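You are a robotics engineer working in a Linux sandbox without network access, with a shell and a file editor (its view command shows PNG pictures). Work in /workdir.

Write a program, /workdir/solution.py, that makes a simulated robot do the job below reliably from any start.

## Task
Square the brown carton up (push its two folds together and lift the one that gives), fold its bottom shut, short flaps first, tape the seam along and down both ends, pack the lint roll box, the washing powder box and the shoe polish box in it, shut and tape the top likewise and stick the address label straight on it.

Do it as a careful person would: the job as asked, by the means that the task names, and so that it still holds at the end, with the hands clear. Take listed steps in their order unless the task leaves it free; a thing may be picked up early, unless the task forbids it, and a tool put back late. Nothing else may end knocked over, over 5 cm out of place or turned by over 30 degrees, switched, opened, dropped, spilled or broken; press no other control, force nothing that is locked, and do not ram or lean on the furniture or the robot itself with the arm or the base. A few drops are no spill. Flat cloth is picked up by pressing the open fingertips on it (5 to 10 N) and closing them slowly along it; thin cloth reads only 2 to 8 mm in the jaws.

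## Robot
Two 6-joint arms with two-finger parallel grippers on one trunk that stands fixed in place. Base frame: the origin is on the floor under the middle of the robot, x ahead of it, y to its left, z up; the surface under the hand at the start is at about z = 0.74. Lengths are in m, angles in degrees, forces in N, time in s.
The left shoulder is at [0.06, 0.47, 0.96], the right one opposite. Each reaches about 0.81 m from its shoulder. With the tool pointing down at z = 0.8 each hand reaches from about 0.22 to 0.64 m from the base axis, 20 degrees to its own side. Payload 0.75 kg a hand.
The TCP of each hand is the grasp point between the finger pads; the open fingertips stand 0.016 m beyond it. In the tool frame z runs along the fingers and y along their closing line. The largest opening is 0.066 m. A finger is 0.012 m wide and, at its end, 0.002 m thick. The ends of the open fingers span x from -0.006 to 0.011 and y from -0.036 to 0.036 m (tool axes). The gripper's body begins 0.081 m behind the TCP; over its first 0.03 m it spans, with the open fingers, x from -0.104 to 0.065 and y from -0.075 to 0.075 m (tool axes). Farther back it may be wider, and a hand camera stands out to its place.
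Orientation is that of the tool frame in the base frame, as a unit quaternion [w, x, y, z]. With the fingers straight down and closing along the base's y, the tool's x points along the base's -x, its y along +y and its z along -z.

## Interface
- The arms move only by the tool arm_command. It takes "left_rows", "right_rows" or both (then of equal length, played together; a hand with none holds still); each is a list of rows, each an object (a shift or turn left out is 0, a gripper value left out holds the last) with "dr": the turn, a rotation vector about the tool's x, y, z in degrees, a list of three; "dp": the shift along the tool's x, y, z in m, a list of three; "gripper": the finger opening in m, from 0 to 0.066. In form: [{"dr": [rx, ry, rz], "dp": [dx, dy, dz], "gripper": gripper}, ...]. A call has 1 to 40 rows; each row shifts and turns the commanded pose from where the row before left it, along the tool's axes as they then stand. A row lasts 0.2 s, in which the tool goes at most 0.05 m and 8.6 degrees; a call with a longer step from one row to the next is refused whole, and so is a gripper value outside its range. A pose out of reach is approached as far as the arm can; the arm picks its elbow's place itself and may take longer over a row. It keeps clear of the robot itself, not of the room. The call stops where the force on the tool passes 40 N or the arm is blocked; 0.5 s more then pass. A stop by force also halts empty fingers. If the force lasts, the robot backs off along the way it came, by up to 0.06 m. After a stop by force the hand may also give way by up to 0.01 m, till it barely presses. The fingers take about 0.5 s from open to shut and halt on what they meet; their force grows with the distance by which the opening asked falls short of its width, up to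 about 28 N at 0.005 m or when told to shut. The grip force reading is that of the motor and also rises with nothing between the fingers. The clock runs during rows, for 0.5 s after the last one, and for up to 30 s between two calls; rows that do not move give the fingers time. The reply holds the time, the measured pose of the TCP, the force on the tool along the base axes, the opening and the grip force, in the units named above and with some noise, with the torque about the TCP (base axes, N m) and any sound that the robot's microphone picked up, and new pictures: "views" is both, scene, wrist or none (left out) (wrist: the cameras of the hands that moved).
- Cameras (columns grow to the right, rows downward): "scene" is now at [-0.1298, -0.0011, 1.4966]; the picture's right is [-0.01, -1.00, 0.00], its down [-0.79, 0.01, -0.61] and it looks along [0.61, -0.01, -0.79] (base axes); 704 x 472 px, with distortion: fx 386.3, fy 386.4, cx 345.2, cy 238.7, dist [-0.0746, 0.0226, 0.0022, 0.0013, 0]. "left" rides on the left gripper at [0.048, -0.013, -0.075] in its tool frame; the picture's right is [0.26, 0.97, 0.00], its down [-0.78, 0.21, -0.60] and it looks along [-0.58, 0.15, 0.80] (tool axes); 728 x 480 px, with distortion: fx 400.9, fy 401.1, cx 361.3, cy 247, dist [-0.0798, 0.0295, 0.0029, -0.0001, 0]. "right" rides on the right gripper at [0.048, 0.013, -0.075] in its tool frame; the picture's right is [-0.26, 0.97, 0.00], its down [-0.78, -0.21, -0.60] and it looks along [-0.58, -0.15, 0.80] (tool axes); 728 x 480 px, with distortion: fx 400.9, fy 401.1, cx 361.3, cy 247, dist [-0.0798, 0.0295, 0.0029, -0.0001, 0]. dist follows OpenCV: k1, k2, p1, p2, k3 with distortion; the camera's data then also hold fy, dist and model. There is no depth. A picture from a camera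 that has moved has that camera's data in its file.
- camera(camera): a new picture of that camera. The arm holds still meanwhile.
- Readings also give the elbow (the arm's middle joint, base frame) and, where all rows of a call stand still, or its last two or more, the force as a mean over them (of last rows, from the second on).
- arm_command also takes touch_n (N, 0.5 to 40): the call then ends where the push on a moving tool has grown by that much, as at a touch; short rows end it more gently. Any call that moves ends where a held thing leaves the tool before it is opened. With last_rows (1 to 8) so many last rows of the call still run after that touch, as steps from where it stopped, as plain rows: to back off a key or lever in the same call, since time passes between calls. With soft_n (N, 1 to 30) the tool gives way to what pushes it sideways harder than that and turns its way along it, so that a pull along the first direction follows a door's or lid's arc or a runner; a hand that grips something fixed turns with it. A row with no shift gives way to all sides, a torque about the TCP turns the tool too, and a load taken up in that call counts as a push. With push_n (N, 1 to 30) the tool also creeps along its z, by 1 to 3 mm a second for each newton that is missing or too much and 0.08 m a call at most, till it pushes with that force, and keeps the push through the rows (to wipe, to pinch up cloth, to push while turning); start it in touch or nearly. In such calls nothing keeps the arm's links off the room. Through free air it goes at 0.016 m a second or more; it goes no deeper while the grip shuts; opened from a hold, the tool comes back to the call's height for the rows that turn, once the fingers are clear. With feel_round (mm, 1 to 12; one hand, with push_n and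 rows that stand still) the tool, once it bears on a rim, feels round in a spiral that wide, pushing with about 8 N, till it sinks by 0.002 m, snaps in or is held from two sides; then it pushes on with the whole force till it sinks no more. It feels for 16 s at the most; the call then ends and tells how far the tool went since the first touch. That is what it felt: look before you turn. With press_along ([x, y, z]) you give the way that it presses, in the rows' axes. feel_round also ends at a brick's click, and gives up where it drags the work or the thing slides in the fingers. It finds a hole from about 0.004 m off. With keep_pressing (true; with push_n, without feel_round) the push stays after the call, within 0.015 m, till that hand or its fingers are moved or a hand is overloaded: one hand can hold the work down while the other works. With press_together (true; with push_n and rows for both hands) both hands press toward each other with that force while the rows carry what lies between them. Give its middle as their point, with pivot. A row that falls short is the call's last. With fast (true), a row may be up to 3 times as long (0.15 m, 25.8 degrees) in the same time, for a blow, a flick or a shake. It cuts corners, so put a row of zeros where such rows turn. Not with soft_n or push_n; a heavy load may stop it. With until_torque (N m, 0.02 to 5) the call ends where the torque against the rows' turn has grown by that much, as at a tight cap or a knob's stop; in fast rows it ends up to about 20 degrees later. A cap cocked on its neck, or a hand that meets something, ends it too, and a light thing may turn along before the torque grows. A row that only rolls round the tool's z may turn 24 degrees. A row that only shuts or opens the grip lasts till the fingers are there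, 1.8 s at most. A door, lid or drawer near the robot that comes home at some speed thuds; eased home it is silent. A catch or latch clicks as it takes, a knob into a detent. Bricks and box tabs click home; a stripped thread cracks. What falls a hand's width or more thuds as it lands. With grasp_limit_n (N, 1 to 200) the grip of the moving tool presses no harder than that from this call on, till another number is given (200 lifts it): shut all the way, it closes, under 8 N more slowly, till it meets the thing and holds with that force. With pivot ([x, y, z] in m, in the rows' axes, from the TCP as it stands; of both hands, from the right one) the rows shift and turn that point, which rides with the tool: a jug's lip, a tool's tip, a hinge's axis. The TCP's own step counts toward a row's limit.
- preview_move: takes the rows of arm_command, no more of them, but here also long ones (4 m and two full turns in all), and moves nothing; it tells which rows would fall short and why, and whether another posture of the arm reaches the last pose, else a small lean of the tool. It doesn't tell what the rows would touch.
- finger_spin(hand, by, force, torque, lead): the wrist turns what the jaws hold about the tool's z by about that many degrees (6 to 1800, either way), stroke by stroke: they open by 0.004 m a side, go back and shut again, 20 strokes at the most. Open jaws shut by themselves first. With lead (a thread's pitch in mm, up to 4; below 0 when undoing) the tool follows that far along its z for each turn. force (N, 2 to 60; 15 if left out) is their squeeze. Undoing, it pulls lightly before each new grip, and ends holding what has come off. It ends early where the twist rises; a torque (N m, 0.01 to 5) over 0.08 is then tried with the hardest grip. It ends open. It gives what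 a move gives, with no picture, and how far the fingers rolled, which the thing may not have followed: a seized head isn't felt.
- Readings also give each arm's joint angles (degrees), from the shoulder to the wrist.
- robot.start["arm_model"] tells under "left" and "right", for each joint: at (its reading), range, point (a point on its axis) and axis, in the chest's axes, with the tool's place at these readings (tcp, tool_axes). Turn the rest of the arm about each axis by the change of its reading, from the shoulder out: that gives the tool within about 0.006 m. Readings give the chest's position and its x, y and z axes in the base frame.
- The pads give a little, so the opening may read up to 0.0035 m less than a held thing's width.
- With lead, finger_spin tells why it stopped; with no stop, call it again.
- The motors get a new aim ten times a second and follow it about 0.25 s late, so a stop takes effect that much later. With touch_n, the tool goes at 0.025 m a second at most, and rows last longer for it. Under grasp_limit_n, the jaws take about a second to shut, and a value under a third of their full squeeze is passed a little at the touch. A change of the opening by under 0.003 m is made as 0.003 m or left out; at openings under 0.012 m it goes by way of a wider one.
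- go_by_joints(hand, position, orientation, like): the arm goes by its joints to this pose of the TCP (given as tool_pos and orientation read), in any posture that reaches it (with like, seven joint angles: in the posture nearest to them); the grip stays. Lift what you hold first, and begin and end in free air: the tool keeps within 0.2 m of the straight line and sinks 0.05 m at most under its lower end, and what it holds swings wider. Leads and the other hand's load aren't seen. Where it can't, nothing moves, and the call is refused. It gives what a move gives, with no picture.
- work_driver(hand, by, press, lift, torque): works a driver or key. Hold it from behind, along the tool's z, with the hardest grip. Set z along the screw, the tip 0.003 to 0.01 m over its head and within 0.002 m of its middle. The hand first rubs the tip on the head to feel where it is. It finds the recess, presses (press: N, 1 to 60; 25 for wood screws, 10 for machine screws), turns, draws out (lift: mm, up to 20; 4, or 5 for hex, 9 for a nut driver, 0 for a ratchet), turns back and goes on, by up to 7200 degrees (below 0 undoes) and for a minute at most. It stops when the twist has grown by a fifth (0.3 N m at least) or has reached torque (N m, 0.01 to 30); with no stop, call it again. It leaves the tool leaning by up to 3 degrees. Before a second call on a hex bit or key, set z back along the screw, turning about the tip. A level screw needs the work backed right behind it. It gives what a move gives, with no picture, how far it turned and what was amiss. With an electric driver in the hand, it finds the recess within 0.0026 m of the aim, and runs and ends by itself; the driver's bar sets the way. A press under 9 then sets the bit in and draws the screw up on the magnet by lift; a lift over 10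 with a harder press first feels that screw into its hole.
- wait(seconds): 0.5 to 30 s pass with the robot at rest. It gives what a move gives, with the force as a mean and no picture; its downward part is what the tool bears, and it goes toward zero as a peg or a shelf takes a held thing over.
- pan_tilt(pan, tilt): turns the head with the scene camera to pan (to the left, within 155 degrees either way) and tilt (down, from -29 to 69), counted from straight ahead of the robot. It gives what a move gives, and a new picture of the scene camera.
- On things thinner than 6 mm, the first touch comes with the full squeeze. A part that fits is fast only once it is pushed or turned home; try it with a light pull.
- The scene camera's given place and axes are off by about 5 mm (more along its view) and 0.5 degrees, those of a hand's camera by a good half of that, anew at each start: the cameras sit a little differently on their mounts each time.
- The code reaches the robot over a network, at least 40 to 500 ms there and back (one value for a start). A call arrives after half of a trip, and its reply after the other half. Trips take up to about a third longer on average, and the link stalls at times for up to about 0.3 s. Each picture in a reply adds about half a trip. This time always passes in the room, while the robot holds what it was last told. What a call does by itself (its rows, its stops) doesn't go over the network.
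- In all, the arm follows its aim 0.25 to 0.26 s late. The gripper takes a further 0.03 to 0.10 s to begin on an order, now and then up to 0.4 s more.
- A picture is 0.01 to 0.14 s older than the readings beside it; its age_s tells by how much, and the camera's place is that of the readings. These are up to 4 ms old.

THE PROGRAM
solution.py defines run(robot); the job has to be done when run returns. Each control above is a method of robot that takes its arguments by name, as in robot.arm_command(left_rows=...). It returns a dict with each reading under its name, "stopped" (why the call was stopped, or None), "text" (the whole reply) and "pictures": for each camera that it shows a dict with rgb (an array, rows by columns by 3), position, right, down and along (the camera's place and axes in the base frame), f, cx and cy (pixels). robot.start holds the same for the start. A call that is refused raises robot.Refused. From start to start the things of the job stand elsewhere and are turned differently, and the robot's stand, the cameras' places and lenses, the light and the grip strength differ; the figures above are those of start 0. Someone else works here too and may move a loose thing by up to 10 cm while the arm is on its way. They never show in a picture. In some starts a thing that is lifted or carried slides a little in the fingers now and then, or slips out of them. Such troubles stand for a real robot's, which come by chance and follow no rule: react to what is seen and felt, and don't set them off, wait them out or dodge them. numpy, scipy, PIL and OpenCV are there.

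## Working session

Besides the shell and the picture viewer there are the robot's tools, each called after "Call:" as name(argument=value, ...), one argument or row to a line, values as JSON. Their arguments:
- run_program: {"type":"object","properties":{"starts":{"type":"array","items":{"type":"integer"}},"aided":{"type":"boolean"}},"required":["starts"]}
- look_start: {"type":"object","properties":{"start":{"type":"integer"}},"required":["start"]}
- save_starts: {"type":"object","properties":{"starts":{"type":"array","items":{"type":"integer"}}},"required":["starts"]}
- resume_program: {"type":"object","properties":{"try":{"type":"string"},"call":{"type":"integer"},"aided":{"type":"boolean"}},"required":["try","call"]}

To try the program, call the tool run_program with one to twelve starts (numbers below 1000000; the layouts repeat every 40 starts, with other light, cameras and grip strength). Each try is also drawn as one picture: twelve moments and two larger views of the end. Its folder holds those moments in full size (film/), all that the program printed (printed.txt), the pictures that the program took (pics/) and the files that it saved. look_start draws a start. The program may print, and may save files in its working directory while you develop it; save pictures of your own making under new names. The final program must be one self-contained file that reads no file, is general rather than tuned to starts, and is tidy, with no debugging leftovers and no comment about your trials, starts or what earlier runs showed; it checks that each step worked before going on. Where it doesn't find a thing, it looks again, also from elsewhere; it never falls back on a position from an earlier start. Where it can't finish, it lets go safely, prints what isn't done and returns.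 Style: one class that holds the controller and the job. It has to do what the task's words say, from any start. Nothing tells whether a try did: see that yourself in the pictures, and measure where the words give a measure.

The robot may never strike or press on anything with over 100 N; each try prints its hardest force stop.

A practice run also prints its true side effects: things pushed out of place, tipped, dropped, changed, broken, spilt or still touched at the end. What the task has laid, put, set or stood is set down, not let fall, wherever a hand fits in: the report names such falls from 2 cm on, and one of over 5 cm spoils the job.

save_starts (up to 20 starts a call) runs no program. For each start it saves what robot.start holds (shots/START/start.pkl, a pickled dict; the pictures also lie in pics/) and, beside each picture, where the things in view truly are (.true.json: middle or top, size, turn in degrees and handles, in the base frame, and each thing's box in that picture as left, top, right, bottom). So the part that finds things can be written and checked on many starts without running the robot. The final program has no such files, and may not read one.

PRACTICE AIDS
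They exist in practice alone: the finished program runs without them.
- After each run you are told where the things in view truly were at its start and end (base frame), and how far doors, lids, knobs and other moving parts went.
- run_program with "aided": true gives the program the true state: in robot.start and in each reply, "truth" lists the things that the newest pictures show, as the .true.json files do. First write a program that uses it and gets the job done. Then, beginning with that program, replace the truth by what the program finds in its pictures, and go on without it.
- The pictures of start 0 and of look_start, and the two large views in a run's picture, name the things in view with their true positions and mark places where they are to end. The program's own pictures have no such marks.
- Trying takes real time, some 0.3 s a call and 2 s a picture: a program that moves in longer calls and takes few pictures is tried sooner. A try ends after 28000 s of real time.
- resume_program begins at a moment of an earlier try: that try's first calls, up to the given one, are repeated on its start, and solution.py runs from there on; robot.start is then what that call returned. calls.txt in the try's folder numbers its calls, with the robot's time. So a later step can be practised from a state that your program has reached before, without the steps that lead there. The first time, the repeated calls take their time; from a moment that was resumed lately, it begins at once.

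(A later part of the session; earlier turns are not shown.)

```bash
cd /workdir && cat src/a_head.py
```

```text
"""Erects, packs, tapes and labels a carton with two soft six-joint arms and three cameras."""
import contextlib
import itertools

import cv2
import numpy as np
from scipy import optimize, sparse
import scipy.sparse.linalg
from scipy.spatial.transform import Rotation

X, Y, Z = np.eye(3)
NONE = np.zeros(3)
HANDS = ("left", "right")
SIDE = {"left": -1, "right": 1}
OTHER = {"left": "right", "right": "left"}
TABLE = 0.742
PLATFORM = np.array([[-0.4, -0.7, 0.833], [0.19, -0.7, 0.833], [0.19, 0.7, 0.833], [-0.4, 0.7, 0.833]])

# The joints: range, stiffness (N m a degree), lag by friction (degrees) and sag under the arm's weight (degrees a N m).
LIMITS = np.array([[-175, 175], [-104, 70], [2, 178], [-175, 175], [-105, 126], [-175, 175]], float)
STIFFNESS = np.array([1.25, 4.6, 4.0, 1.0, 1.6, 0.2])
FRICTION = np.array([0.1, 0.66, 0.4, 0.14, 0.18, 0.15])
SAG = np.array([0.0, 0.13, 0.115, 0.95, 0.45, 1.0])
UPPER_ARM, FOREARM, WRIST = np.array([0.06, 0.0, 0.3]), 0.3, 0.1998
OPEN = 0.066
DOWN = np.diag([-1.0, 1.0, -1.0])
TIP = np.array([0.0025, 0.0, 0.015])
FOLD_TIP = {"left": np.array([0.0025, -0.002, 0.016]), "right": np.array([0.0025, -0.016, 0.016])}
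FOLD_OPENING, CORNER_OPENING = {"left": 0.0, "right": 0.032}, {"left": 0.0, "right": 0.04}
REST = np.array([-10.0, -20.0, 105.0, 0.0, 85.0, 0.0])
SURVEY = np.array([[-7, 30, 63, 29, 110, -61], [58, 24, 70, -51, 63, -114], [79, -45, 154, -102, 31, -116],
                   [78, -18, 119, 153, -79, -157], [42, 35, 37, 11, 71, 128], [-40, -40, 145, 75, 90, 70],
                   [-29, -28, 150, -129, -88, 126], [40, -10, 105, 0, 85, 10]], float)


class Failed(Exception):
    """A step of the job could not be done."""


class GunDropped(Failed):
    """The tape gun has left the hand."""


def vec(*values):
    return np.array(values, float)


def sin(degrees):
    return np.sin(np.radians(degrees))


def cos(degrees):
    return np.cos(np.radians(degrees))


def unit(v):
    return np.asarray(v, float) / np.linalg.norm(v)


def wrap(degrees, period=360):
    return (degrees + period / 2) % period - period / 2


def heading(degrees):
    return vec(cos(degrees), sin(degrees), 0)


def azimuth(v):
    return np.degrees(np.arctan2(v[1], v[0]))


def turn(axis, degrees):
    """The rotation about a unit axis."""
    k = np.array([[0, -axis[2], axis[1]], [axis[2], 0, -axis[0]], [-axis[1], axis[0], 0]])
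    return np.eye(3) + sin(degrees) * k + (1 - cos(degrees)) * k @ k


def to_vector(rotation):
    return Rotation.from_matrix(rotation).as_rotvec(degrees=True)


def from_vector(degrees):
    angle = np.linalg.norm(degrees)
    return turn(degrees / angle, angle) if angle > 1e-9 else np.eye(3)


def frame(z, x=None, y=None):
    """Axes with this z, and x or y as near to the given one as can be."""
    z = unit(z)
    x = unit(np.cross(y, z) if x is None else x - z * (x @ z))
    return np.c_[x, np.cross(z, x), z]


def sloping(way, pitch):
    """Tool axes that point along a level way and down by the pitch, with the hand's camera beneath."""
    return frame(way * cos(pitch) - Z * sin(pitch), x=-way * sin(pitch) - Z * cos(pitch))


def slanting(way, cone, spin=90):
    """Tool axes that slant across the closing line toward a wall, from above or by the cone angle from the side."""
    return turn(way, cone * np.sign(way[1])) @ sloping(way, 42) @ turn(Z, spin)


def at(point, axes, tool_point=TIP, force=NONE):
    """The waypoint that brings a point of the tool to a place, where it exerts a force."""
    return point - axes @ tool_point, axes, np.r_[force, np.cross(axes @ tool_point, force)]


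def shifted(waypoint, shift):
    """The waypoint moved, without its force."""
    return at(waypoint[0] + shift, waypoint[1], NONE)


def loaded(waypoint, force, tool_point=TIP):
    """The waypoint with a further force."""
    return waypoint[0], waypoint[1], waypoint[2] + at(NONE, waypoint[1], tool_point, force)[2]


def between(a, b, share):
    return (a[0] + (b[0] - a[0]) * share, a[1] @ from_vector(to_vector(a[1].T @ b[1]) * share),
            a[2] + (b[2] - a[2]) * share)


def steps(a, b, step, angle):
    return max(1, int(np.ceil(max(np.linalg.norm(b[0] - a[0]) / step,
                                  np.linalg.norm(to_vector(a[1].T @ b[1])) / angle) - 1e-6)))


def shoulder(hand):
    return vec(0.06, -0.47 * SIDE[hand], 0.96)


def forward(hand, q):
    """The TCP, the tool's axes, the elbow and the wrist at these joint angles."""
    s = SIDE[hand]
    axes = turn(Z, s * q[0]) @ turn(Y, q[1])
    elbow = shoulder(hand) + axes @ UPPER_ARM
    axes = axes @ turn(Y, q[2])
    wrist = elbow + axes[:, 2] * FOREARM
    axes = axes @ turn(Z, s * q[3]) @ turn(Y, q[4]) @ turn(Z, s * q[5])
    return wrist + axes[:, 2] * WRIST, axes, elbow, wrist


def inverse(hand, waypoint, spare=0.008):
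    """The joint angles for a pose, with the wrist bent either way; none if it leaves less reach to spare."""
    s, upper = SIDE[hand], np.linalg.norm(UPPER_ARM)
    w = waypoint[0] - waypoint[1][:, 2] * WRIST - shoulder(hand)
    d = np.linalg.norm(w)
    if not 0.1 < d < upper + FOREARM - spare:
        return []
    d = min(d, upper + FOREARM - 0.004)
    slope = np.degrees(np.arctan2(np.hypot(w[0], w[1]), w[2]))
    lift = slope - np.degrees(np.arccos((upper**2 + d * d - FOREARM**2) / (2 * upper * d))
                              + np.arctan2(UPPER_ARM[0], UPPER_ARM[2]))
    pitch = slope + np.degrees(np.arccos((FOREARM**2 + d * d - upper**2) / (2 * FOREARM * d)))
    m = (turn(Z, azimuth(w)) @ turn(Y, pitch)).T @ waypoint[1]
    bend = np.degrees(np.arccos(np.clip(m[2, 2], -1, 1)))
    return [vec(s * azimuth(w), lift, pitch - lift, s * azimuth(k * m[:, 2]), k * bend,
                s * azimuth((-k * m[2, 0], k * m[2, 1]))) for k in (1, -1)]


def nearest(hand, waypoint, like, spare):
    found = [like + wrap(q - like) for q in inverse(hand, waypoint, spare)]
    return min(found, key=lambda q: np.abs(q - like).sum()) if found else None


def margin(q):
    return min((q - LIMITS[:, 0]).min(), (LIMITS[:, 1] - q).min())


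def jacobian(hand, q):
    """The TCP's shift and turn for a turn of each joint (radians)."""
    s = SIDE[hand]
    tcp, axes, elbow, wrist = forward(hand, q)
    base = turn(Z, s * q[0])
    fore = base @ turn(Y, q[1] + q[2])
    turns = np.array([s * Z, base[:, 1], base[:, 1], s * fore[:, 2], (fore @ turn(Z, s * q[3]))[:, 1], s * axes[:, 2]])
    places = np.array([shoulder(hand), shoulder(hand), elbow, wrist, wrist, wrist])
    return np.c_[np.cross(turns, tcp - places), turns].T


def own_weight(hand, q):
    """The torque with which each joint holds the arm up."""
    tcp, axes, elbow, wrist = forward(hand, q)
    torque = np.zeros(6)
    for weight, centre, joints in ((7.8, (shoulder(hand) + elbow) / 2, 2), (8.8, (elbow + wrist) / 2, 3),
                                   (8.3, wrist + axes @ vec(-0.012, 0, 0.085), 6)):
        torque[:joints] += (jacobian(hand, q).T @ np.r_[weight * Z, np.cross(centre - tcp, weight * Z)])[:joints]
    return torque


def project(view, points):
    """The pixels (column, row) of points; those outside the lens's field land far off the picture."""
    local = (np.asarray(points) - view["place"]) @ view["axes"]
    depth = np.maximum(local[..., 2], 1e-3)
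    x, y = np.clip(local[..., 0] / depth, -2, 2), np.clip(local[..., 1] / depth, -2, 2)
    k1, k2, p1, p2, k3 = view["dist"]
    r2 = x * x + y * y
    gain = 1 + r2 * (k1 + r2 * (k2 + r2 * k3))
    return np.stack([view["f"] * (x * gain + 2 * p1 * x * y + p2 * (r2 + 2 * x * x)) + view["cx"],
                     view["fy"] * (y * gain + p1 * (r2 + 2 * y * y) + 2 * p2 * x * y) + view["cy"]], -1)


def undistort(view, pixels):
    """The rays through pixels in the camera's axes, with z = 1."""
    lens = np.array([[view["f"], 0, view["cx"]], [0, view["fy"], view["cy"]], [0, 0, 1.0]])
    flat = cv2.undistortPoints(np.asarray(pixels, float).reshape(-1, 1, 2), lens, np.asarray(view["dist"], float))
    return np.c_[flat.reshape(-1, 2), np.ones(len(flat))]


def on_level(view, pixels, z):
    rays = undistort(view, pixels) @ view["axes"].T
    return view["place"] + rays * ((z - view["place"][2]) / np.minimum(rays[:, 2], -1e-3))[:, None]


def corrected(shot, error):
    """A picture with its camera's true pose, given six joint offsets and the mount's shift and turn."""
    place, axes = shot["place"], shot["axes"]
    if shot["camera"] in HANDS:
        read, true = forward(shot["camera"], shot["q"]), forward(shot["camera"], shot["q"] + error[:6])
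        change = true[1] @ read[1].T
        place, axes = true[0] + change @ (place - read[0]), change @ axes
    return {**shot, "place": place + axes @ error[6:9], "axes": axes @ from_vector(error[9:])}


def feature_tracks(shots):
    """Points seen in three pictures or more, each as a list of (picture, ray in its camera's axes)."""
    sift, found = cv2.SIFT_create(1500, contrastThreshold=0.02), []
    for shot in shots:
        zoom = 2 if shot["camera"] == "scene" else 1
        grey = cv2.resize(cv2.cvtColor(shot["rgb"], cv2.COLOR_RGB2GRAY), None, fx=zoom, fy=zoom,
                          interpolation=cv2.INTER_CUBIC)
        lit = (cv2.blur(grey, (15, 15)) > 0.35 * np.percentile(grey, 85)).astype(np.uint8)
        keys, marks = sift.detectAndCompute(grey, cv2.erode(lit, np.ones((9, 9), np.uint8)))
        pixels = (np.array([k.pt for k in keys] or [(0, 0)]) + 0.5) / zoom - 0.5
        found.append((marks, undistort(shot, pixels), on_level(shot, pixels, TABLE + 0.03)))
    parent = {}

    def root(node):
        while parent.setdefault(node, node) != node:
            node = parent[node]
        return node

    for i, j in itertools.combinations(range(len(shots)), 2):
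        if shots[i]["camera"] == shots[j]["camera"] == "scene" or min(len(found[i][1]), len(found[j][1])) < 12:
            continue
        pairs = np.array([(a.queryIdx, a.trainIdx) for a, b in cv2.BFMatcher().knnMatch(found[i][0], found[j][0], 2)
                          if a.distance < 0.75 * b.distance], int).reshape(-1, 2)
        pairs = pairs[np.linalg.norm(found[i][2][pairs[:, 0]] - found[j][2][pairs[:, 1]], axis=1) < 0.25]
        if len(pairs) >= 12:
            good = cv2.findEssentialMat(found[i][1][pairs[:, 0], :2], found[j][1][pairs[:, 1], :2], np.eye(3),
                                        cv2.RANSAC, 0.999, 0.003)[1]
            if good is not None and np.count_nonzero(good) >= 10:
                for a, b in pairs[good.ravel() > 0]:
                    parent[root((i, a))] = root((j, b))
    groups = {}
    for node in list(parent):
        groups.setdefault(root(node), []).append(node)
    return [[(i, found[i][1][k]) for i, k in group] for group in groups.values()
            if len({i for i, _ in group}) == len(group) >= 3]


def meeting_point(places, directions):
    across = np.eye(3) - directions[:, :, None] * directions[:, None, :] / (directions**2).sum(1)[:, None, None]
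    return np.linalg.solve(across.sum(0) + 1e-9 * np.eye(3), np.einsum("nij,nj->i", across, places))


def adjust_bundle(shots):
    """The errors of the arms and camera mounts that make the pictures agree, and each camera's count of good points."""
    cameras, tracks, points = HANDS + ("scene",), [], []
    for track in feature_tracks(shots):
        point = meeting_point(np.array([shots[i]["place"] for i, _ in track]),
                              np.array([shots[i]["axes"] @ ray for i, ray in track]))
        if 0.2 < point[0] < 1.0 and 0.66 < point[2] < 1.05:
            tracks.append(track)
            points.append(point)
    if len(tracks) < 50:
        raise Failed("the cameras see too little to be calibrated")
    seen_in = np.array([i for track in tracks for i, _ in track])
    which = np.array([n for n, track in enumerate(tracks) for _ in track])
    rays = np.array([ray[:2] for track in tracks for _, ray in track])
    owner = np.array([cameras.index(shot["camera"]) for shot in shots])
    spread = np.outer((1, 1, 2), (0.6, 0.4, 0.4, 2, 2, 1.5, 0.0025, 0.0025, 0.0035, 0.2, 0.2, 0.2))
    prior = np.r_[(0.7 / spread.ravel())**2, np.full(3 * len(points), 10.0)]
    columns = np.repeat(np.c_[owner[seen_in, None] * 12 + np.arange(12), 36 + which[:, None] * 3 + np.arange(3)], 2, 0)
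    errors, points = np.zeros((3, 12)), np.array(points)

    def misfit(error, point):
        views = [corrected(shot, error[k]) for shot, k in zip(shots, owner)]
        local = np.einsum("nji,nj->ni", np.array([v["axes"] for v in views])[seen_in],
                          point[which] - np.array([v["place"] for v in views])[seen_in])
        return (local[:, :2] / local[:, 2:] - rays) * 400

    for tolerance in np.maximum(25 * 0.75**np.arange(20), 0.7):
        miss = misfit(errors, points)
        weight = 1 / np.sqrt(1 + (miss**2).sum(1, keepdims=True) / tolerance**2)
        slopes = [misfit(errors + 1e-5 * e, points) for e in np.eye(12)]
        slopes += [misfit(errors, points + 1e-5 * e) for e in np.eye(3)]
        slopes = np.stack([(s - miss) * weight / 1e-5 for s in slopes], -1)
        system = sparse.csr_matrix((slopes.ravel(), (np.repeat(np.arange(miss.size), 15), columns.ravel())),
                                   shape=(miss.size, len(prior)))
        change = sparse.linalg.spsolve((system.T @ system + sparse.diags(prior)).tocsc(),
                                       system.T @ (miss * weight).ravel()
                                       + prior * np.r_[errors.ravel(), np.zeros(points.size)])
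        errors, points = errors - change[:36].reshape(3, 12), points - change[36:].reshape(-1, 3)
    good = np.linalg.norm(misfit(errors, points), axis=1) < 1.2
    return dict(zip(cameras, errors)), np.bincount(owner[seen_in][good], minlength=3)


def block(centre, yaw, size):
    """An upright box as an obstacle: its middle, axes and half size."""
    return np.array(centre, float), turn(Z, yaw), np.array(size, float) / 2


def bounds(faces, yaw):
    """The block of that heading which encloses the faces."""
    points = np.concatenate(faces) @ turn(Z, yaw)
    return block(turn(Z, yaw) @ (points.min(0) + points.max(0)) / 2, yaw, np.ptp(points, 0))


def on_table(place, size, offset=(0, 0)):
    """A block on the table; place is x, y and heading, and the offset goes along and across that heading."""
    return block(vec(*place[:2], TABLE + size[2] / 2) + turn(Z, place[2]) @ vec(*offset[:2], 0), place[2], size)


def gap_to(spheres, box):
    """The least distance of spheres (rows of x, y, z, radius) from a box."""
    out = np.abs((spheres[:, :3] - box[0]) @ box[1]) - box[2]
    return (np.linalg.norm(np.maximum(out, 0), axis=1) + np.minimum(out.max(1), 0) - spheres[:, 3]).min()


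def footprint(box):
    """Points round the sides of an upright box, as spheres 5 mm over the table."""
    corners = box[0] + np.array([(-1, -1, 0), (1, -1, 0), (1, 1, 0), (-1, 1, 0)]) * box[2] @ box[1].T
    ring = np.linspace(corners, np.roll(corners, -1, 0), 8, endpoint=False).reshape(-1, 3)
    return np.c_[ring[:, :2], np.full((len(ring), 2), (TABLE + 0.005, 0))]


def clearance(things, zones):
    """The least distance over the table between small blocks and larger ones."""
    points = np.concatenate([footprint(thing) for thing in things])
    return min((gap_to(points, zone) for zone in zones), default=1.0)


def gap_between(a, b):
    return (np.linalg.norm(a[:, None, :3] - b[None, :, :3], axis=2) - a[:, 3:] - b[:, 3]).min()


def hand_spheres(opening):
    """The fingers (first ten rows), rail, cameras and wrist as spheres in the tool's axes."""
    finger = ((0.0025, 0.001, 0.010, 0.005), (0.002, 0.002, -0.004, 0.009), (0, 0.004, -0.02, 0.014),
              (0, 0.006, -0.04, 0.02), (0, 0.008, -0.062, 0.025))
    return np.array([(x, s * (opening / 2 + y), z, r) for x, y, z, r in finger for s in (-1, 1)]
                    + [(x, y, -0.097, 0.017) for x in (-0.012, 0.012) for y in np.linspace(-0.06, 0.06, 5)]
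                    + [(0.046, -0.01, -0.094, 0.018), (0.046, 0.01, -0.094, 0.018), (-0.055, 0, -0.12, 0.028),
                       (-0.086, 0, -0.118, 0.028), (0, 0, -0.135, 0.04), (0, 0, -0.17, 0.035), (0, 0, -0.2, 0.04)])


def placed(spheres, pose):
    return np.c_[pose[0] + spheres[:, :3] @ pose[1].T, spheres[:, 3]]


def rod(a, b, radius, count):
    return np.c_[np.linspace(a, b, count), np.full(count, radius)]
```

```bash
cd /workdir && cat src/d_ctrl.py src/e_look.py
```

```text
class Packer:
    """The controller of the two arms, and the job."""

    def __init__(self, robot):
        self.robot, self.reading, self.heard = robot, robot.start, []
        self.error = {camera: np.zeros(12) for camera in HANDS + ("scene",)}
        self.opening = {hand: OPEN for hand in HANDS}
        self.held = {hand: np.zeros((0, 4)) for hand in HANDS}
        self.payload = {hand: (0.0, NONE) for hand in HANDS}
        self.felt = {hand: 0.0 for hand in HANDS}
        self.aim, self.aim_joints, self.sent, self.trim, self.drag = {}, {}, {}, {}, {}
        self.obstacles = {"platform": block((-0.117, 0, 0.79), 0, (0.6, 1.3, 0.086)),
                          "leaflets": block((0.96, 0, 0.85), 0, (0.4, 2, 0.3)),
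                          "other work": block((0.6, 0.7, 0.78), 0, (0.56, 0.6, 0.1)),
                          "head": block((-0.25, 0, 1.3), 0, (0.3, 0.16, 0.9))}
        self.wood, self.things, self.way_back, self.filled = {}, {}, {}, LONG - 0.003
        self.carton = self.height = self.lower = self.gun = self.gun_home = self.least_swing = None
        for hand in HANDS:
            self.adopt(hand)

    # Readings

    def call(self, control, **arguments):
        reply = getattr(self.robot, control)(**arguments)
        if "left_tool_pos" in reply:
            self.reading = reply
        self.heard += [line for line in reply["text"].split("\n") if line.startswith("heard")]
        if self.gun is not None and self.width("right") < 0.012:
            self.gun = None
            for hand in HANDS:
                self.adopt(hand)
            raise GunDropped("the tape gun has slipped from the hand")
        return reply

    def read_pose(self, hand):
        w, x, y, z = self.reading[hand + "_orientation"]
        return np.array(self.reading[hand + "_tool_pos"]), Rotation.from_quat([x, y, z, w]).as_matrix()

    def joints(self, hand):
        """The true joint angles; the finer reading of the tool's pose sharpens them."""
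        q = np.delete(self.reading[hand + "_joint angles"], 2)
        (place, axes), model = self.read_pose(hand), forward(hand, q)
        q = q + self.joint_change(hand, q, place - model[0], to_vector(axes @ model[1].T))
        return q + self.error[hand][:6]

    def joint_change(self, hand, q, shift, twist):
        scale = vec(1, 1, 1, 0.2, 0.2, 0.2)
        slopes = jacobian(hand, q) * scale[:, None]
        return np.linalg.solve(slopes.T @ slopes + 4e-4 * np.eye(6), slopes.T @ (np.r_[np.degrees(shift), twist] * scale))

    def pose(self, hand):
        return at(*forward(hand, self.joints(hand))[:2], NONE)

    def point(self, hand, tool_point=TIP):
        place, axes, _ = self.pose(hand)
        return place + axes @ tool_point

    def width(self, hand):
        return self.reading[hand + "_width"]

    def adopt(self, hand):
        """Takes the hand's present pose as its aim, as the robot does after a stop."""
        self.aim_joints[hand], self.aim[hand], self.sent[hand] = self.joints(hand), self.pose(hand), self.read_pose(hand)
        self.trim[hand], self.drag[hand] = np.zeros(6), np.zeros(6)

    def shoot(self, camera, head=None):
        """A picture with its camera's pose as read; head is the pan and tilt for the scene camera."""
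        if head is None or np.abs(np.subtract(self.reading["head pan, tilt"], head)).max() < 1:
            picture = self.call("camera", camera=camera)["pictures"][camera]
        else:
            picture = self.call("pan_tilt", pan=float(head[0]), tilt=float(head[1]))["pictures"][camera]
        shot = {key: picture[key] for key in ("f", "fy", "cx", "cy", "dist")}
        shot.update(camera=camera, rgb=np.ascontiguousarray(picture["rgb"], np.uint8), place=np.array(picture["position"]),
                    axes=frame(np.array(picture["along"]), x=np.array(picture["right"])),
                    arms=[self.spheres(hand, self.joints(hand)) for hand in HANDS])
        if camera in HANDS:
            shot["q"] = self.joints(camera) - self.error[camera][:6]
        return shot

    # Room for the arms

    def spheres(self, hand, q, opening=None):
        """The hand, what it holds, the forearm and the upper arm (last twelve rows)."""
        tcp, axes, elbow, wrist = forward(hand, q)
        tool = np.r_[hand_spheres(self.opening[hand] if opening is None else opening), self.held[hand]]
        return np.r_[placed(tool, (tcp, axes)), rod(wrist, elbow, 0.042, 7), rod(elbow, shoulder(hand), 0.045, 5)]

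    def room(self, hand, path, opening=None, ignore=(), extra=(), fingers=True, partner=True):
        """The least distance from anything at each posture of a path."""
        boxes = [box for name, box in self.obstacles.items() if not name.startswith(tuple(ignore))] + list(extra)
        others = rod(shoulder(hand), shoulder(hand) - 0.12 * Z, 0.08, 3)
        if partner:
            others = np.r_[others, self.spheres(OTHER[hand], self.aim_joints[OTHER[hand]])]
        gaps = []
        for q in path:
            body = self.spheres(hand, q, opening)[0 if fingers else 10:]
            gap = min(gap_between(body[:-8], others), gap_between(body[:-13], body[-4:]),
                      (body[:, 2] - body[:, 3]).min() - TABLE, *(gap_to(body[:-2], box) for box in boxes))
            gaps.append(min(gap, gap_between(body, others[3:])) if partner else gap)
        return np.array(gaps)

    def trace(self, hand, waypoints, start=None):
        """Joint paths along waypoints within the joints' ranges: from a start, or with reach to spare for each bend of the wrist."""
        dense = [waypoints[0]]
        for a, b in zip(waypoints, waypoints[1:]):
            count = steps(a, b, 0.03, 12)
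            dense += [between(a, b, (i + 1) / count) for i in range(count)]
        paths = []
        for q in inverse(hand, dense[0]) if start is None else [start]:
            path = []
            for waypoint in dense:
                last, q = q, nearest(hand, waypoint, q, 0.008 if start is None else 0)
                if q is None or margin(q - self.error[hand][:6]) < 2 or np.abs(q - last).max() > 50:
                    break
                path.append(q)
            else:
                paths.append(np.array(path))
        return paths

    def ease(self, hand, path):
        """How well a joint path keeps from the joints' ends, a straight wrist and a stretched elbow; 1 at best."""
        return min(1, min(map(margin, path)) / 15, np.abs(path[:, 4]).min() / 25, (path[:, 2].min() - 20) / 25)

    def workable(self, hand, waypoints, least=0.004, **options):
        return any(self.ease(hand, path) > 0.15 and self.room(hand, path, partner=False, **options).min() > least
                   for path in self.trace(hand, waypoints))

    def easiest(self, hand, choices, enough=0.6):
        """The first list of waypoints that the arm follows with enough ease, or else the one with the most."""
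        return max(choices, key=lambda waypoints: min(enough, max((self.ease(hand, path) for path in self.trace(hand, waypoints)), default=-9)))

    def route(self, hand, goal):
        """Postures that lead through free air to the goal."""
        start, random = self.aim_joints[hand], np.random.default_rng(0)
        ends = self.room(hand, [start, goal]) - 0.004

        def free(a, b):
            path = np.linspace(a, b, int(np.abs(b - a).max() / 4) + 2)
            need = np.minimum(ends[0] + 0.001 * np.abs(path - start).max(1), ends[1] + 0.001 * np.abs(path - goal).max(1))
            return all(self.room(hand, [path[i]])[0] >= min(need[i], 0.03) for i in random.permutation(len(path)))

        if free(start, goal):
            return [goal]
        trees = [[start]], [[goal]]
        for attempt in range(3000):
            near, far = trees[attempt % 2], trees[1 - attempt % 2]
            branch = near[random.integers(len(near)) if attempt > 150 else 0]
            via = branch[-1] + random.random() * (far[0][0] - branch[-1]) * (attempt % 3 > 0)
            via = via + random.normal(size=6) * vec(15, 15, 15, 25, 20, 25) * min(2, 0.4 + attempt / 100)
            if margin(via) < 8 or via[2] < 20 or not free(branch[-1], via):
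                continue
            near.append(branch + [via])
            for other in sorted(far, key=lambda b: np.abs(b[-1] - via).sum())[:2] + far[:1]:
                if free(via, other[-1]):
                    way = near[-1] + other[::-1]
                    return (way[::-1] if attempt % 2 else way)[1:]
        raise Failed(f"the {hand} arm finds no free way")

    # Motion

    def command(self, hand, q, load):
        """The pose to ask for, so that the soft joints come to q and the tool exerts the load."""
        self.drag[hand] = np.clip(self.drag[hand] + (q - self.aim_joints[hand]) / 0.5, -1, 1)
        self.aim_joints[hand] = q
        weight, centre = self.payload[hand]
        load = load + np.r_[weight * Z, np.cross(forward(hand, q)[1] @ centre, weight * Z)]
        ask = (q - self.error[hand][:6] + SAG * own_weight(hand, q) + FRICTION * self.drag[hand] + self.trim[hand]
               + jacobian(hand, q).T @ load / STIFFNESS)
        return forward(hand, np.clip(ask, LIMITS[:, 0] + 0.3, LIMITS[:, 1] - 0.3))[:2]

    def play(self, poses, grip, **options):
        """Sends the hands through lists of commanded poses; false if the robot stopped short."""
        rows = {hand: [] for hand in poses}
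        for goals in zip(*poses.values()):
            legs = {hand: (at(*self.sent[hand], NONE), at(*goal, NONE)) for hand, goal in zip(poses, goals)}
            count = max(steps(a, b, 0.048, 8.3) for a, b in legs.values())
            for (hand, (a, b)), i in itertools.product(legs.items(), range(count)):
                (place, axes), self.sent[hand] = self.sent[hand], between(a, b, (i + 1) / count)[:2]
                rows[hand].append({"dp": (axes.T @ (self.sent[hand][0] - place)).tolist(),
                                   "dr": to_vector(axes.T @ self.sent[hand][1]).tolist(),
                                   **({"gripper": float(grip[hand])} if hand in grip else {})})
        self.opening.update(grip)
        for first in range(0, len(rows[next(iter(rows))]), 40):
            reply = self.call("arm_command", **{hand + "_rows": rows[hand][first:first + 40] for hand in rows}, **options)
            if reply["stopped"] or "out of reach" in reply["text"]:
                for hand in rows:
                    self.adopt(hand)
                return False
        return True

    def move(self, paths, step=0.02, angle=6, grip=None, hold=0, **options):
        """Moves the hands together along equally long lists of waypoints, by so much a row."""
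        aims = {hand: [(self.aim[hand], self.aim_joints[hand])] for hand in paths}
        for goals in zip(*paths.values()):
            legs = {hand: (aims[hand][-1][0], goal) for hand, goal in zip(paths, goals)}
            count = max(max(steps(a, b, step, angle), int(np.linalg.norm(b[2][:3] - a[2][:3]) / 3)) for a, b in legs.values())
            for (hand, (a, b)), i in itertools.product(legs.items(), range(count)):
                waypoint = between(a, b, (i + 1) / count)
                q = nearest(hand, waypoint, aims[hand][-1][1], -0.008)
                if q is None or margin(q - self.error[hand][:6]) < -3:
                    raise Failed(f"the {hand} arm can't follow its path")
                aims[hand].append((waypoint, q))
        poses = {}
        for hand, path in aims.items():
            poses[hand] = [self.command(hand, q, waypoint[2]) for waypoint, q in path[1:]]
            poses[hand] += poses[hand][-1:] * hold
            self.aim[hand] = path[-1][0]
        return self.play(poses, grip or {}, **options)

    def go(self, hand, *waypoints, grip=None, **options):
        return self.move({hand: waypoints}, grip=None if grip is None else {hand: grip}, **options)

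    def shift(self, hand, by, **options):
        return self.go(hand, shifted(self.aim[hand], by), **options)

    def set_grip(self, hand, opening, force=200):
        return self.go(hand, self.aim[hand], grip=opening, hold=3 if force == 200 else 6, grasp_limit_n=force)

    def settle(self, *hands, within=0.002, but=(), rounds=4):
        """Trims the command till the fingertips are at their aim, except along the given directions."""
        for _ in range(rounds):
            astray = {}
            for hand in hands:
                place, axes, _ = self.pose(hand)
                miss, twist = self.aim[hand][0] - place, to_vector(self.aim[hand][1] @ axes.T)
                for direction in but:
                    miss, twist = miss - direction * (direction @ miss), NONE
                if np.linalg.norm(miss) > within or np.linalg.norm(twist) > 600 * within:
                    change = self.joint_change(hand, self.aim_joints[hand], miss, twist)
                    turning_back = change * np.sign(self.drag[hand]) < -0.1
                    self.drag[hand] = np.where(turning_back, 0.35 * np.sign(change), self.drag[hand])
                    self.trim[hand] = np.clip(self.trim[hand] + 0.8 * change, -4, 4)
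                    astray[hand] = [self.aim[hand]]
            if not astray or not self.move(astray, hold=1):
                return

    def jump(self, hand, q):
        """Goes to a posture nearby by the joints, which also ties the rows' commanded pose down anew."""
        self.trim[hand] = np.zeros(6)
        place, axes = self.sent[hand] = self.command(hand, q, np.zeros(6))
        self.aim[hand] = at(*forward(hand, q)[:2], NONE)
        x, y, z, w = Rotation.from_matrix(axes).as_quat().tolist()
        try:
            stopped = self.call("go_by_joints", hand=hand, position=place.tolist(), orientation=[w, x, y, z],
                                like=np.insert(q - self.error[hand][:6], 2, 0).tolist())["stopped"]
        except self.robot.Refused:
            stopped = True
        if stopped:
            self.adopt(hand)
        return not stopped

    def swing(self, hand, goal):
        """Turns the joints evenly to a posture. Rows leave the bend of a straight wrist open, so it passes that by the joints."""
        def rest_of_way():
            return np.linspace(self.aim_joints[hand], goal, int(np.abs(goal - self.aim_joints[hand]).max() / 6) + 2)

        if np.abs(rest_of_way()[:, 4]).min() < 15 and all(self.jump(hand, q) for q in rest_of_way()[:0:-10][::-1]):
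            return True
        return (self.play({hand: [self.command(hand, q, np.zeros(6)) for q in rest_of_way()[1:]]}, {})
                and np.abs(self.joints(hand) - goal).max() < 40)

    def travel(self, hand, goal, grip=None):
        """Takes the arm through free air to a posture."""
        if grip is not None and grip != self.opening[hand]:
            self.set_grip(hand, grip)
        for _ in range(4):
            if all(self.swing(hand, via) for via in self.route(hand, goal)):
                self.jump(hand, goal)
                if np.abs(self.joints(hand) - goal).max() < 15:
                    return
            log("astray", self.joints(hand), goal)
            self.adopt(hand)
        raise Failed(f"the {hand} arm is held up on its way")

    def approach(self, hand, waypoints, grip=None):
        """Travels to the first waypoint, in the posture in which the arm can best follow them all."""
        paths = self.trace(hand, waypoints)
        if not paths:
            raise Failed(f"the {hand} arm can't reach its work")
        best = max(paths, key=lambda path: self.ease(hand, path) - np.abs(path[0] - self.aim_joints[hand]).sum() / 1500)
        self.travel(hand, best[0], grip)

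    def rest(self, *hands):
        for hand in hands:
            if np.abs(self.aim_joints[hand] - REST).max() > 1:
                self.travel(hand, REST)

    def calibrate(self):
        """Finds the offsets of the joints and camera mounts from pictures taken in many postures."""
        self.obstacles["unseen"] = block((0.5, 0, 0.78), 0, (0.7, 1.4, 0.1))
        self.rest(*HANDS)
        shots = [self.shoot("scene", head) for head in ((15, 50), (-15, 50), (0, 55))]
        for hand in HANDS:
            for q in SURVEY:
                self.travel(hand, q)
                shots.append(self.shoot(hand))
            self.rest(hand)
        self.error, counts = adjust_bundle(shots)
        if counts[:2].min() < 100 or counts[2] < 20:
            raise Failed("the cameras could not be calibrated")
        for hand in HANDS:
            self.aim_joints[hand] = self.aim_joints[hand] + self.error[hand][:6]
            self.aim[hand] = at(*forward(hand, self.aim_joints[hand])[:2], NONE)
        for camera, error in self.error.items():
            self.wood[camera] = wood_colour([corrected(shot, error) for shot in shots if shot["camera"] == camera])

    # Looking

    def look(self, camera="scene", head=(0, 55)):
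        view = corrected(self.shoot(camera, head if camera == "scene" else None), self.error[camera])
        view["colour"] = log_colour(view["rgb"]) - self.wood[camera]
        return view

    def find_flat(self, view):
        guesses = candidates(view, "card", TABLE + 0.01, FLAT, np.arange(45, 136, 5))
        return best_fit([fit([view], flat_model, guess, (0.02, 0.02, 6), "card") for guess in guesses], 0.12)

    def find_box(self, view, name):
        """A box on the table: its middle and the heading of its long side."""
        (colour, size), fits = GOODS[name], []
        for x, y, _ in candidates(view, colour, TABLE + size[2] / 2, size + 0.01, np.arange(0, 180, 15), 4):
            if self.apart((x, y, 0), "gun"):
                rough = [fit([view], box_model(size), (x, y, yaw), (0.012, 0.012, 14), colour, scales=(1, 0.4, 0.15))
                         for yaw in range(0, 180, 20)]
                fits.append(fit([view], box_model(size), best_fit(rough, -1), (0.005, 0.005, 8), colour))
        return best_fit(fits, 0.2)

    def find_label(self, view):
        fits = []
        for guess in candidates(view, "white", TABLE + LABEL_HEIGHT, LABEL, np.arange(-60, 61, 10), 6):
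            place, quality = fit([view], label_model, guess, (0.015, 0.015, 12), "white")
            feeder = np.array([vec(*place[:2], TABLE + LABEL_HEIGHT) + turn(Z, place[2]) @ vec(x, y, 0)
                               for x in (0, 0.03, 0.06) for y in (-0.048, 0.048)])
            if sample(likeness(view, "dark"), project(view, feeder)).mean() > 0.5:
                fits.append((place, quality))
        return best_fit(fits, 0.3)

    def find_gun(self, view):
        hubs = candidates(view, "red", TABLE + 0.053, (0.064, 0.064), [0], 4)
        rough = [fit([view], gun_model(0), (*(hub - turn(Z, yaw) @ ROLL)[:2], yaw), (0.01, 0.01, 10), "gun", scales=(1, 0.4))
                 for hub in hubs for yaw in range(-45, 61, 15)]
        guess = best_fit(rough, 0.1)
        return None if guess is None else best_fit([fit([view], gun_model(0), guess, (0.005, 0.005, 4), "gun")], 0.2)

    def find_fallen_gun(self):
        """The place and the lie of the gun, however it has landed."""
        screens = carton_model(self.height, self.lower)(self.carton)[0]
        for view in self.views(["right"]):
            fits, handles = [], candidates(view, "red", TABLE + 0.035, (0.126, 0.026), np.arange(0, 180, 10))
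            for (x, y, yaw), lie, way in itertools.product(handles, LIES, (0, -180)):
                guess = vec(x, y, yaw + way) - lying_gun((0, 0, yaw + way), lie)[1] @ HANDLE * (1, 1, 0)
                place, quality = fit([view], gun_model(lie), guess, (0.012, 0.012, 8), "gun", screens)
                origin, axes = lying_gun(place, lie)
                roll = disc(origin + axes @ ROLL, axes, 0.035)
                not_wood = np.abs(sample(view["colour"], project(view, roll))[:, :2]).sum(1) > 0.15
                fits.append(((place, lie), quality * np.mean(not_wood & in_sight(view, roll, screens))))
            log("fallen", *sorted(fits, key=lambda f: -f[1])[:3]); self.say("red tape gun")
            if best_fit(fits, 0.2):
                return best_fit(fits, 0.2)
        raise Failed("the tape gun is lost")

    def apart(self, spot, *names):
        """Whether a spot on the table lies outside the named things."""
        return clearance([on_table(spot, (0.01, 0.01, 0.01))], self.blocks_of(*names)) > 0.005

    def blocks_of(self, *names):
        return [box for key, box in self.obstacles.items() if key.startswith(names)]

    def note(self, name, place):
        self.things[name] = place
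        self.obstacles.update({f"{name} {k}": box for k, box in enumerate(blocks(name, place))})

    def forget(self, name):
        self.obstacles = {key: box for key, box in self.obstacles.items() if not key.startswith(name)}

    def views(self, hands=HANDS):
        """Pictures of the table, from ever more places; only the given hands move for them."""
        yield self.look()
        self.rest(*hands)
        for head in ((0, 55), (20, 48), (-25, 48)):
            yield self.look(head=head)
        for hand in hands:
            for q in SURVEY[[7, 4, 1]]:
                if self.room(hand, [q])[0] > 0.03:
                    self.travel(hand, q)
                    yield self.look(hand)
            self.rest(hand)

    def locate(self, *names):
        """Finds things on the table afresh."""
        missing = list(names)
        for view in self.views():
            for name in list(missing):
                place = self.find_box(view, name) if name in GOODS else getattr(self, "find_" + name)(view)
                if place is not None and in_sight(view, np.concatenate(MODELS[name][0](place)[0])).mean() > 0.6:
                    self.note(name, place)
                    missing.remove(name)
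            if not missing:
                return
        raise Failed("not found: " + ", ".join(missing))

    def refine(self, name, *cameras):
        """Measures a thing from close by; false if it is no longer where it was."""
        (model, colour, least), before = MODELS[name], self.things[name]
        views = [self.look(camera) for camera in cameras]
        fits = [fit(views, model, before + 0.012 * shift, (0.012, 0.012, 10), colour) for shift in (NONE, X, -X, Y, -Y)]
        place, quality = max(fits, key=lambda found: found[1] - 2 * np.linalg.norm((found[0] - before)[:2]))
        log("refine", name, place, place - before, quality)
        if quality > least:
            self.note(name, place)
        return quality > least
```

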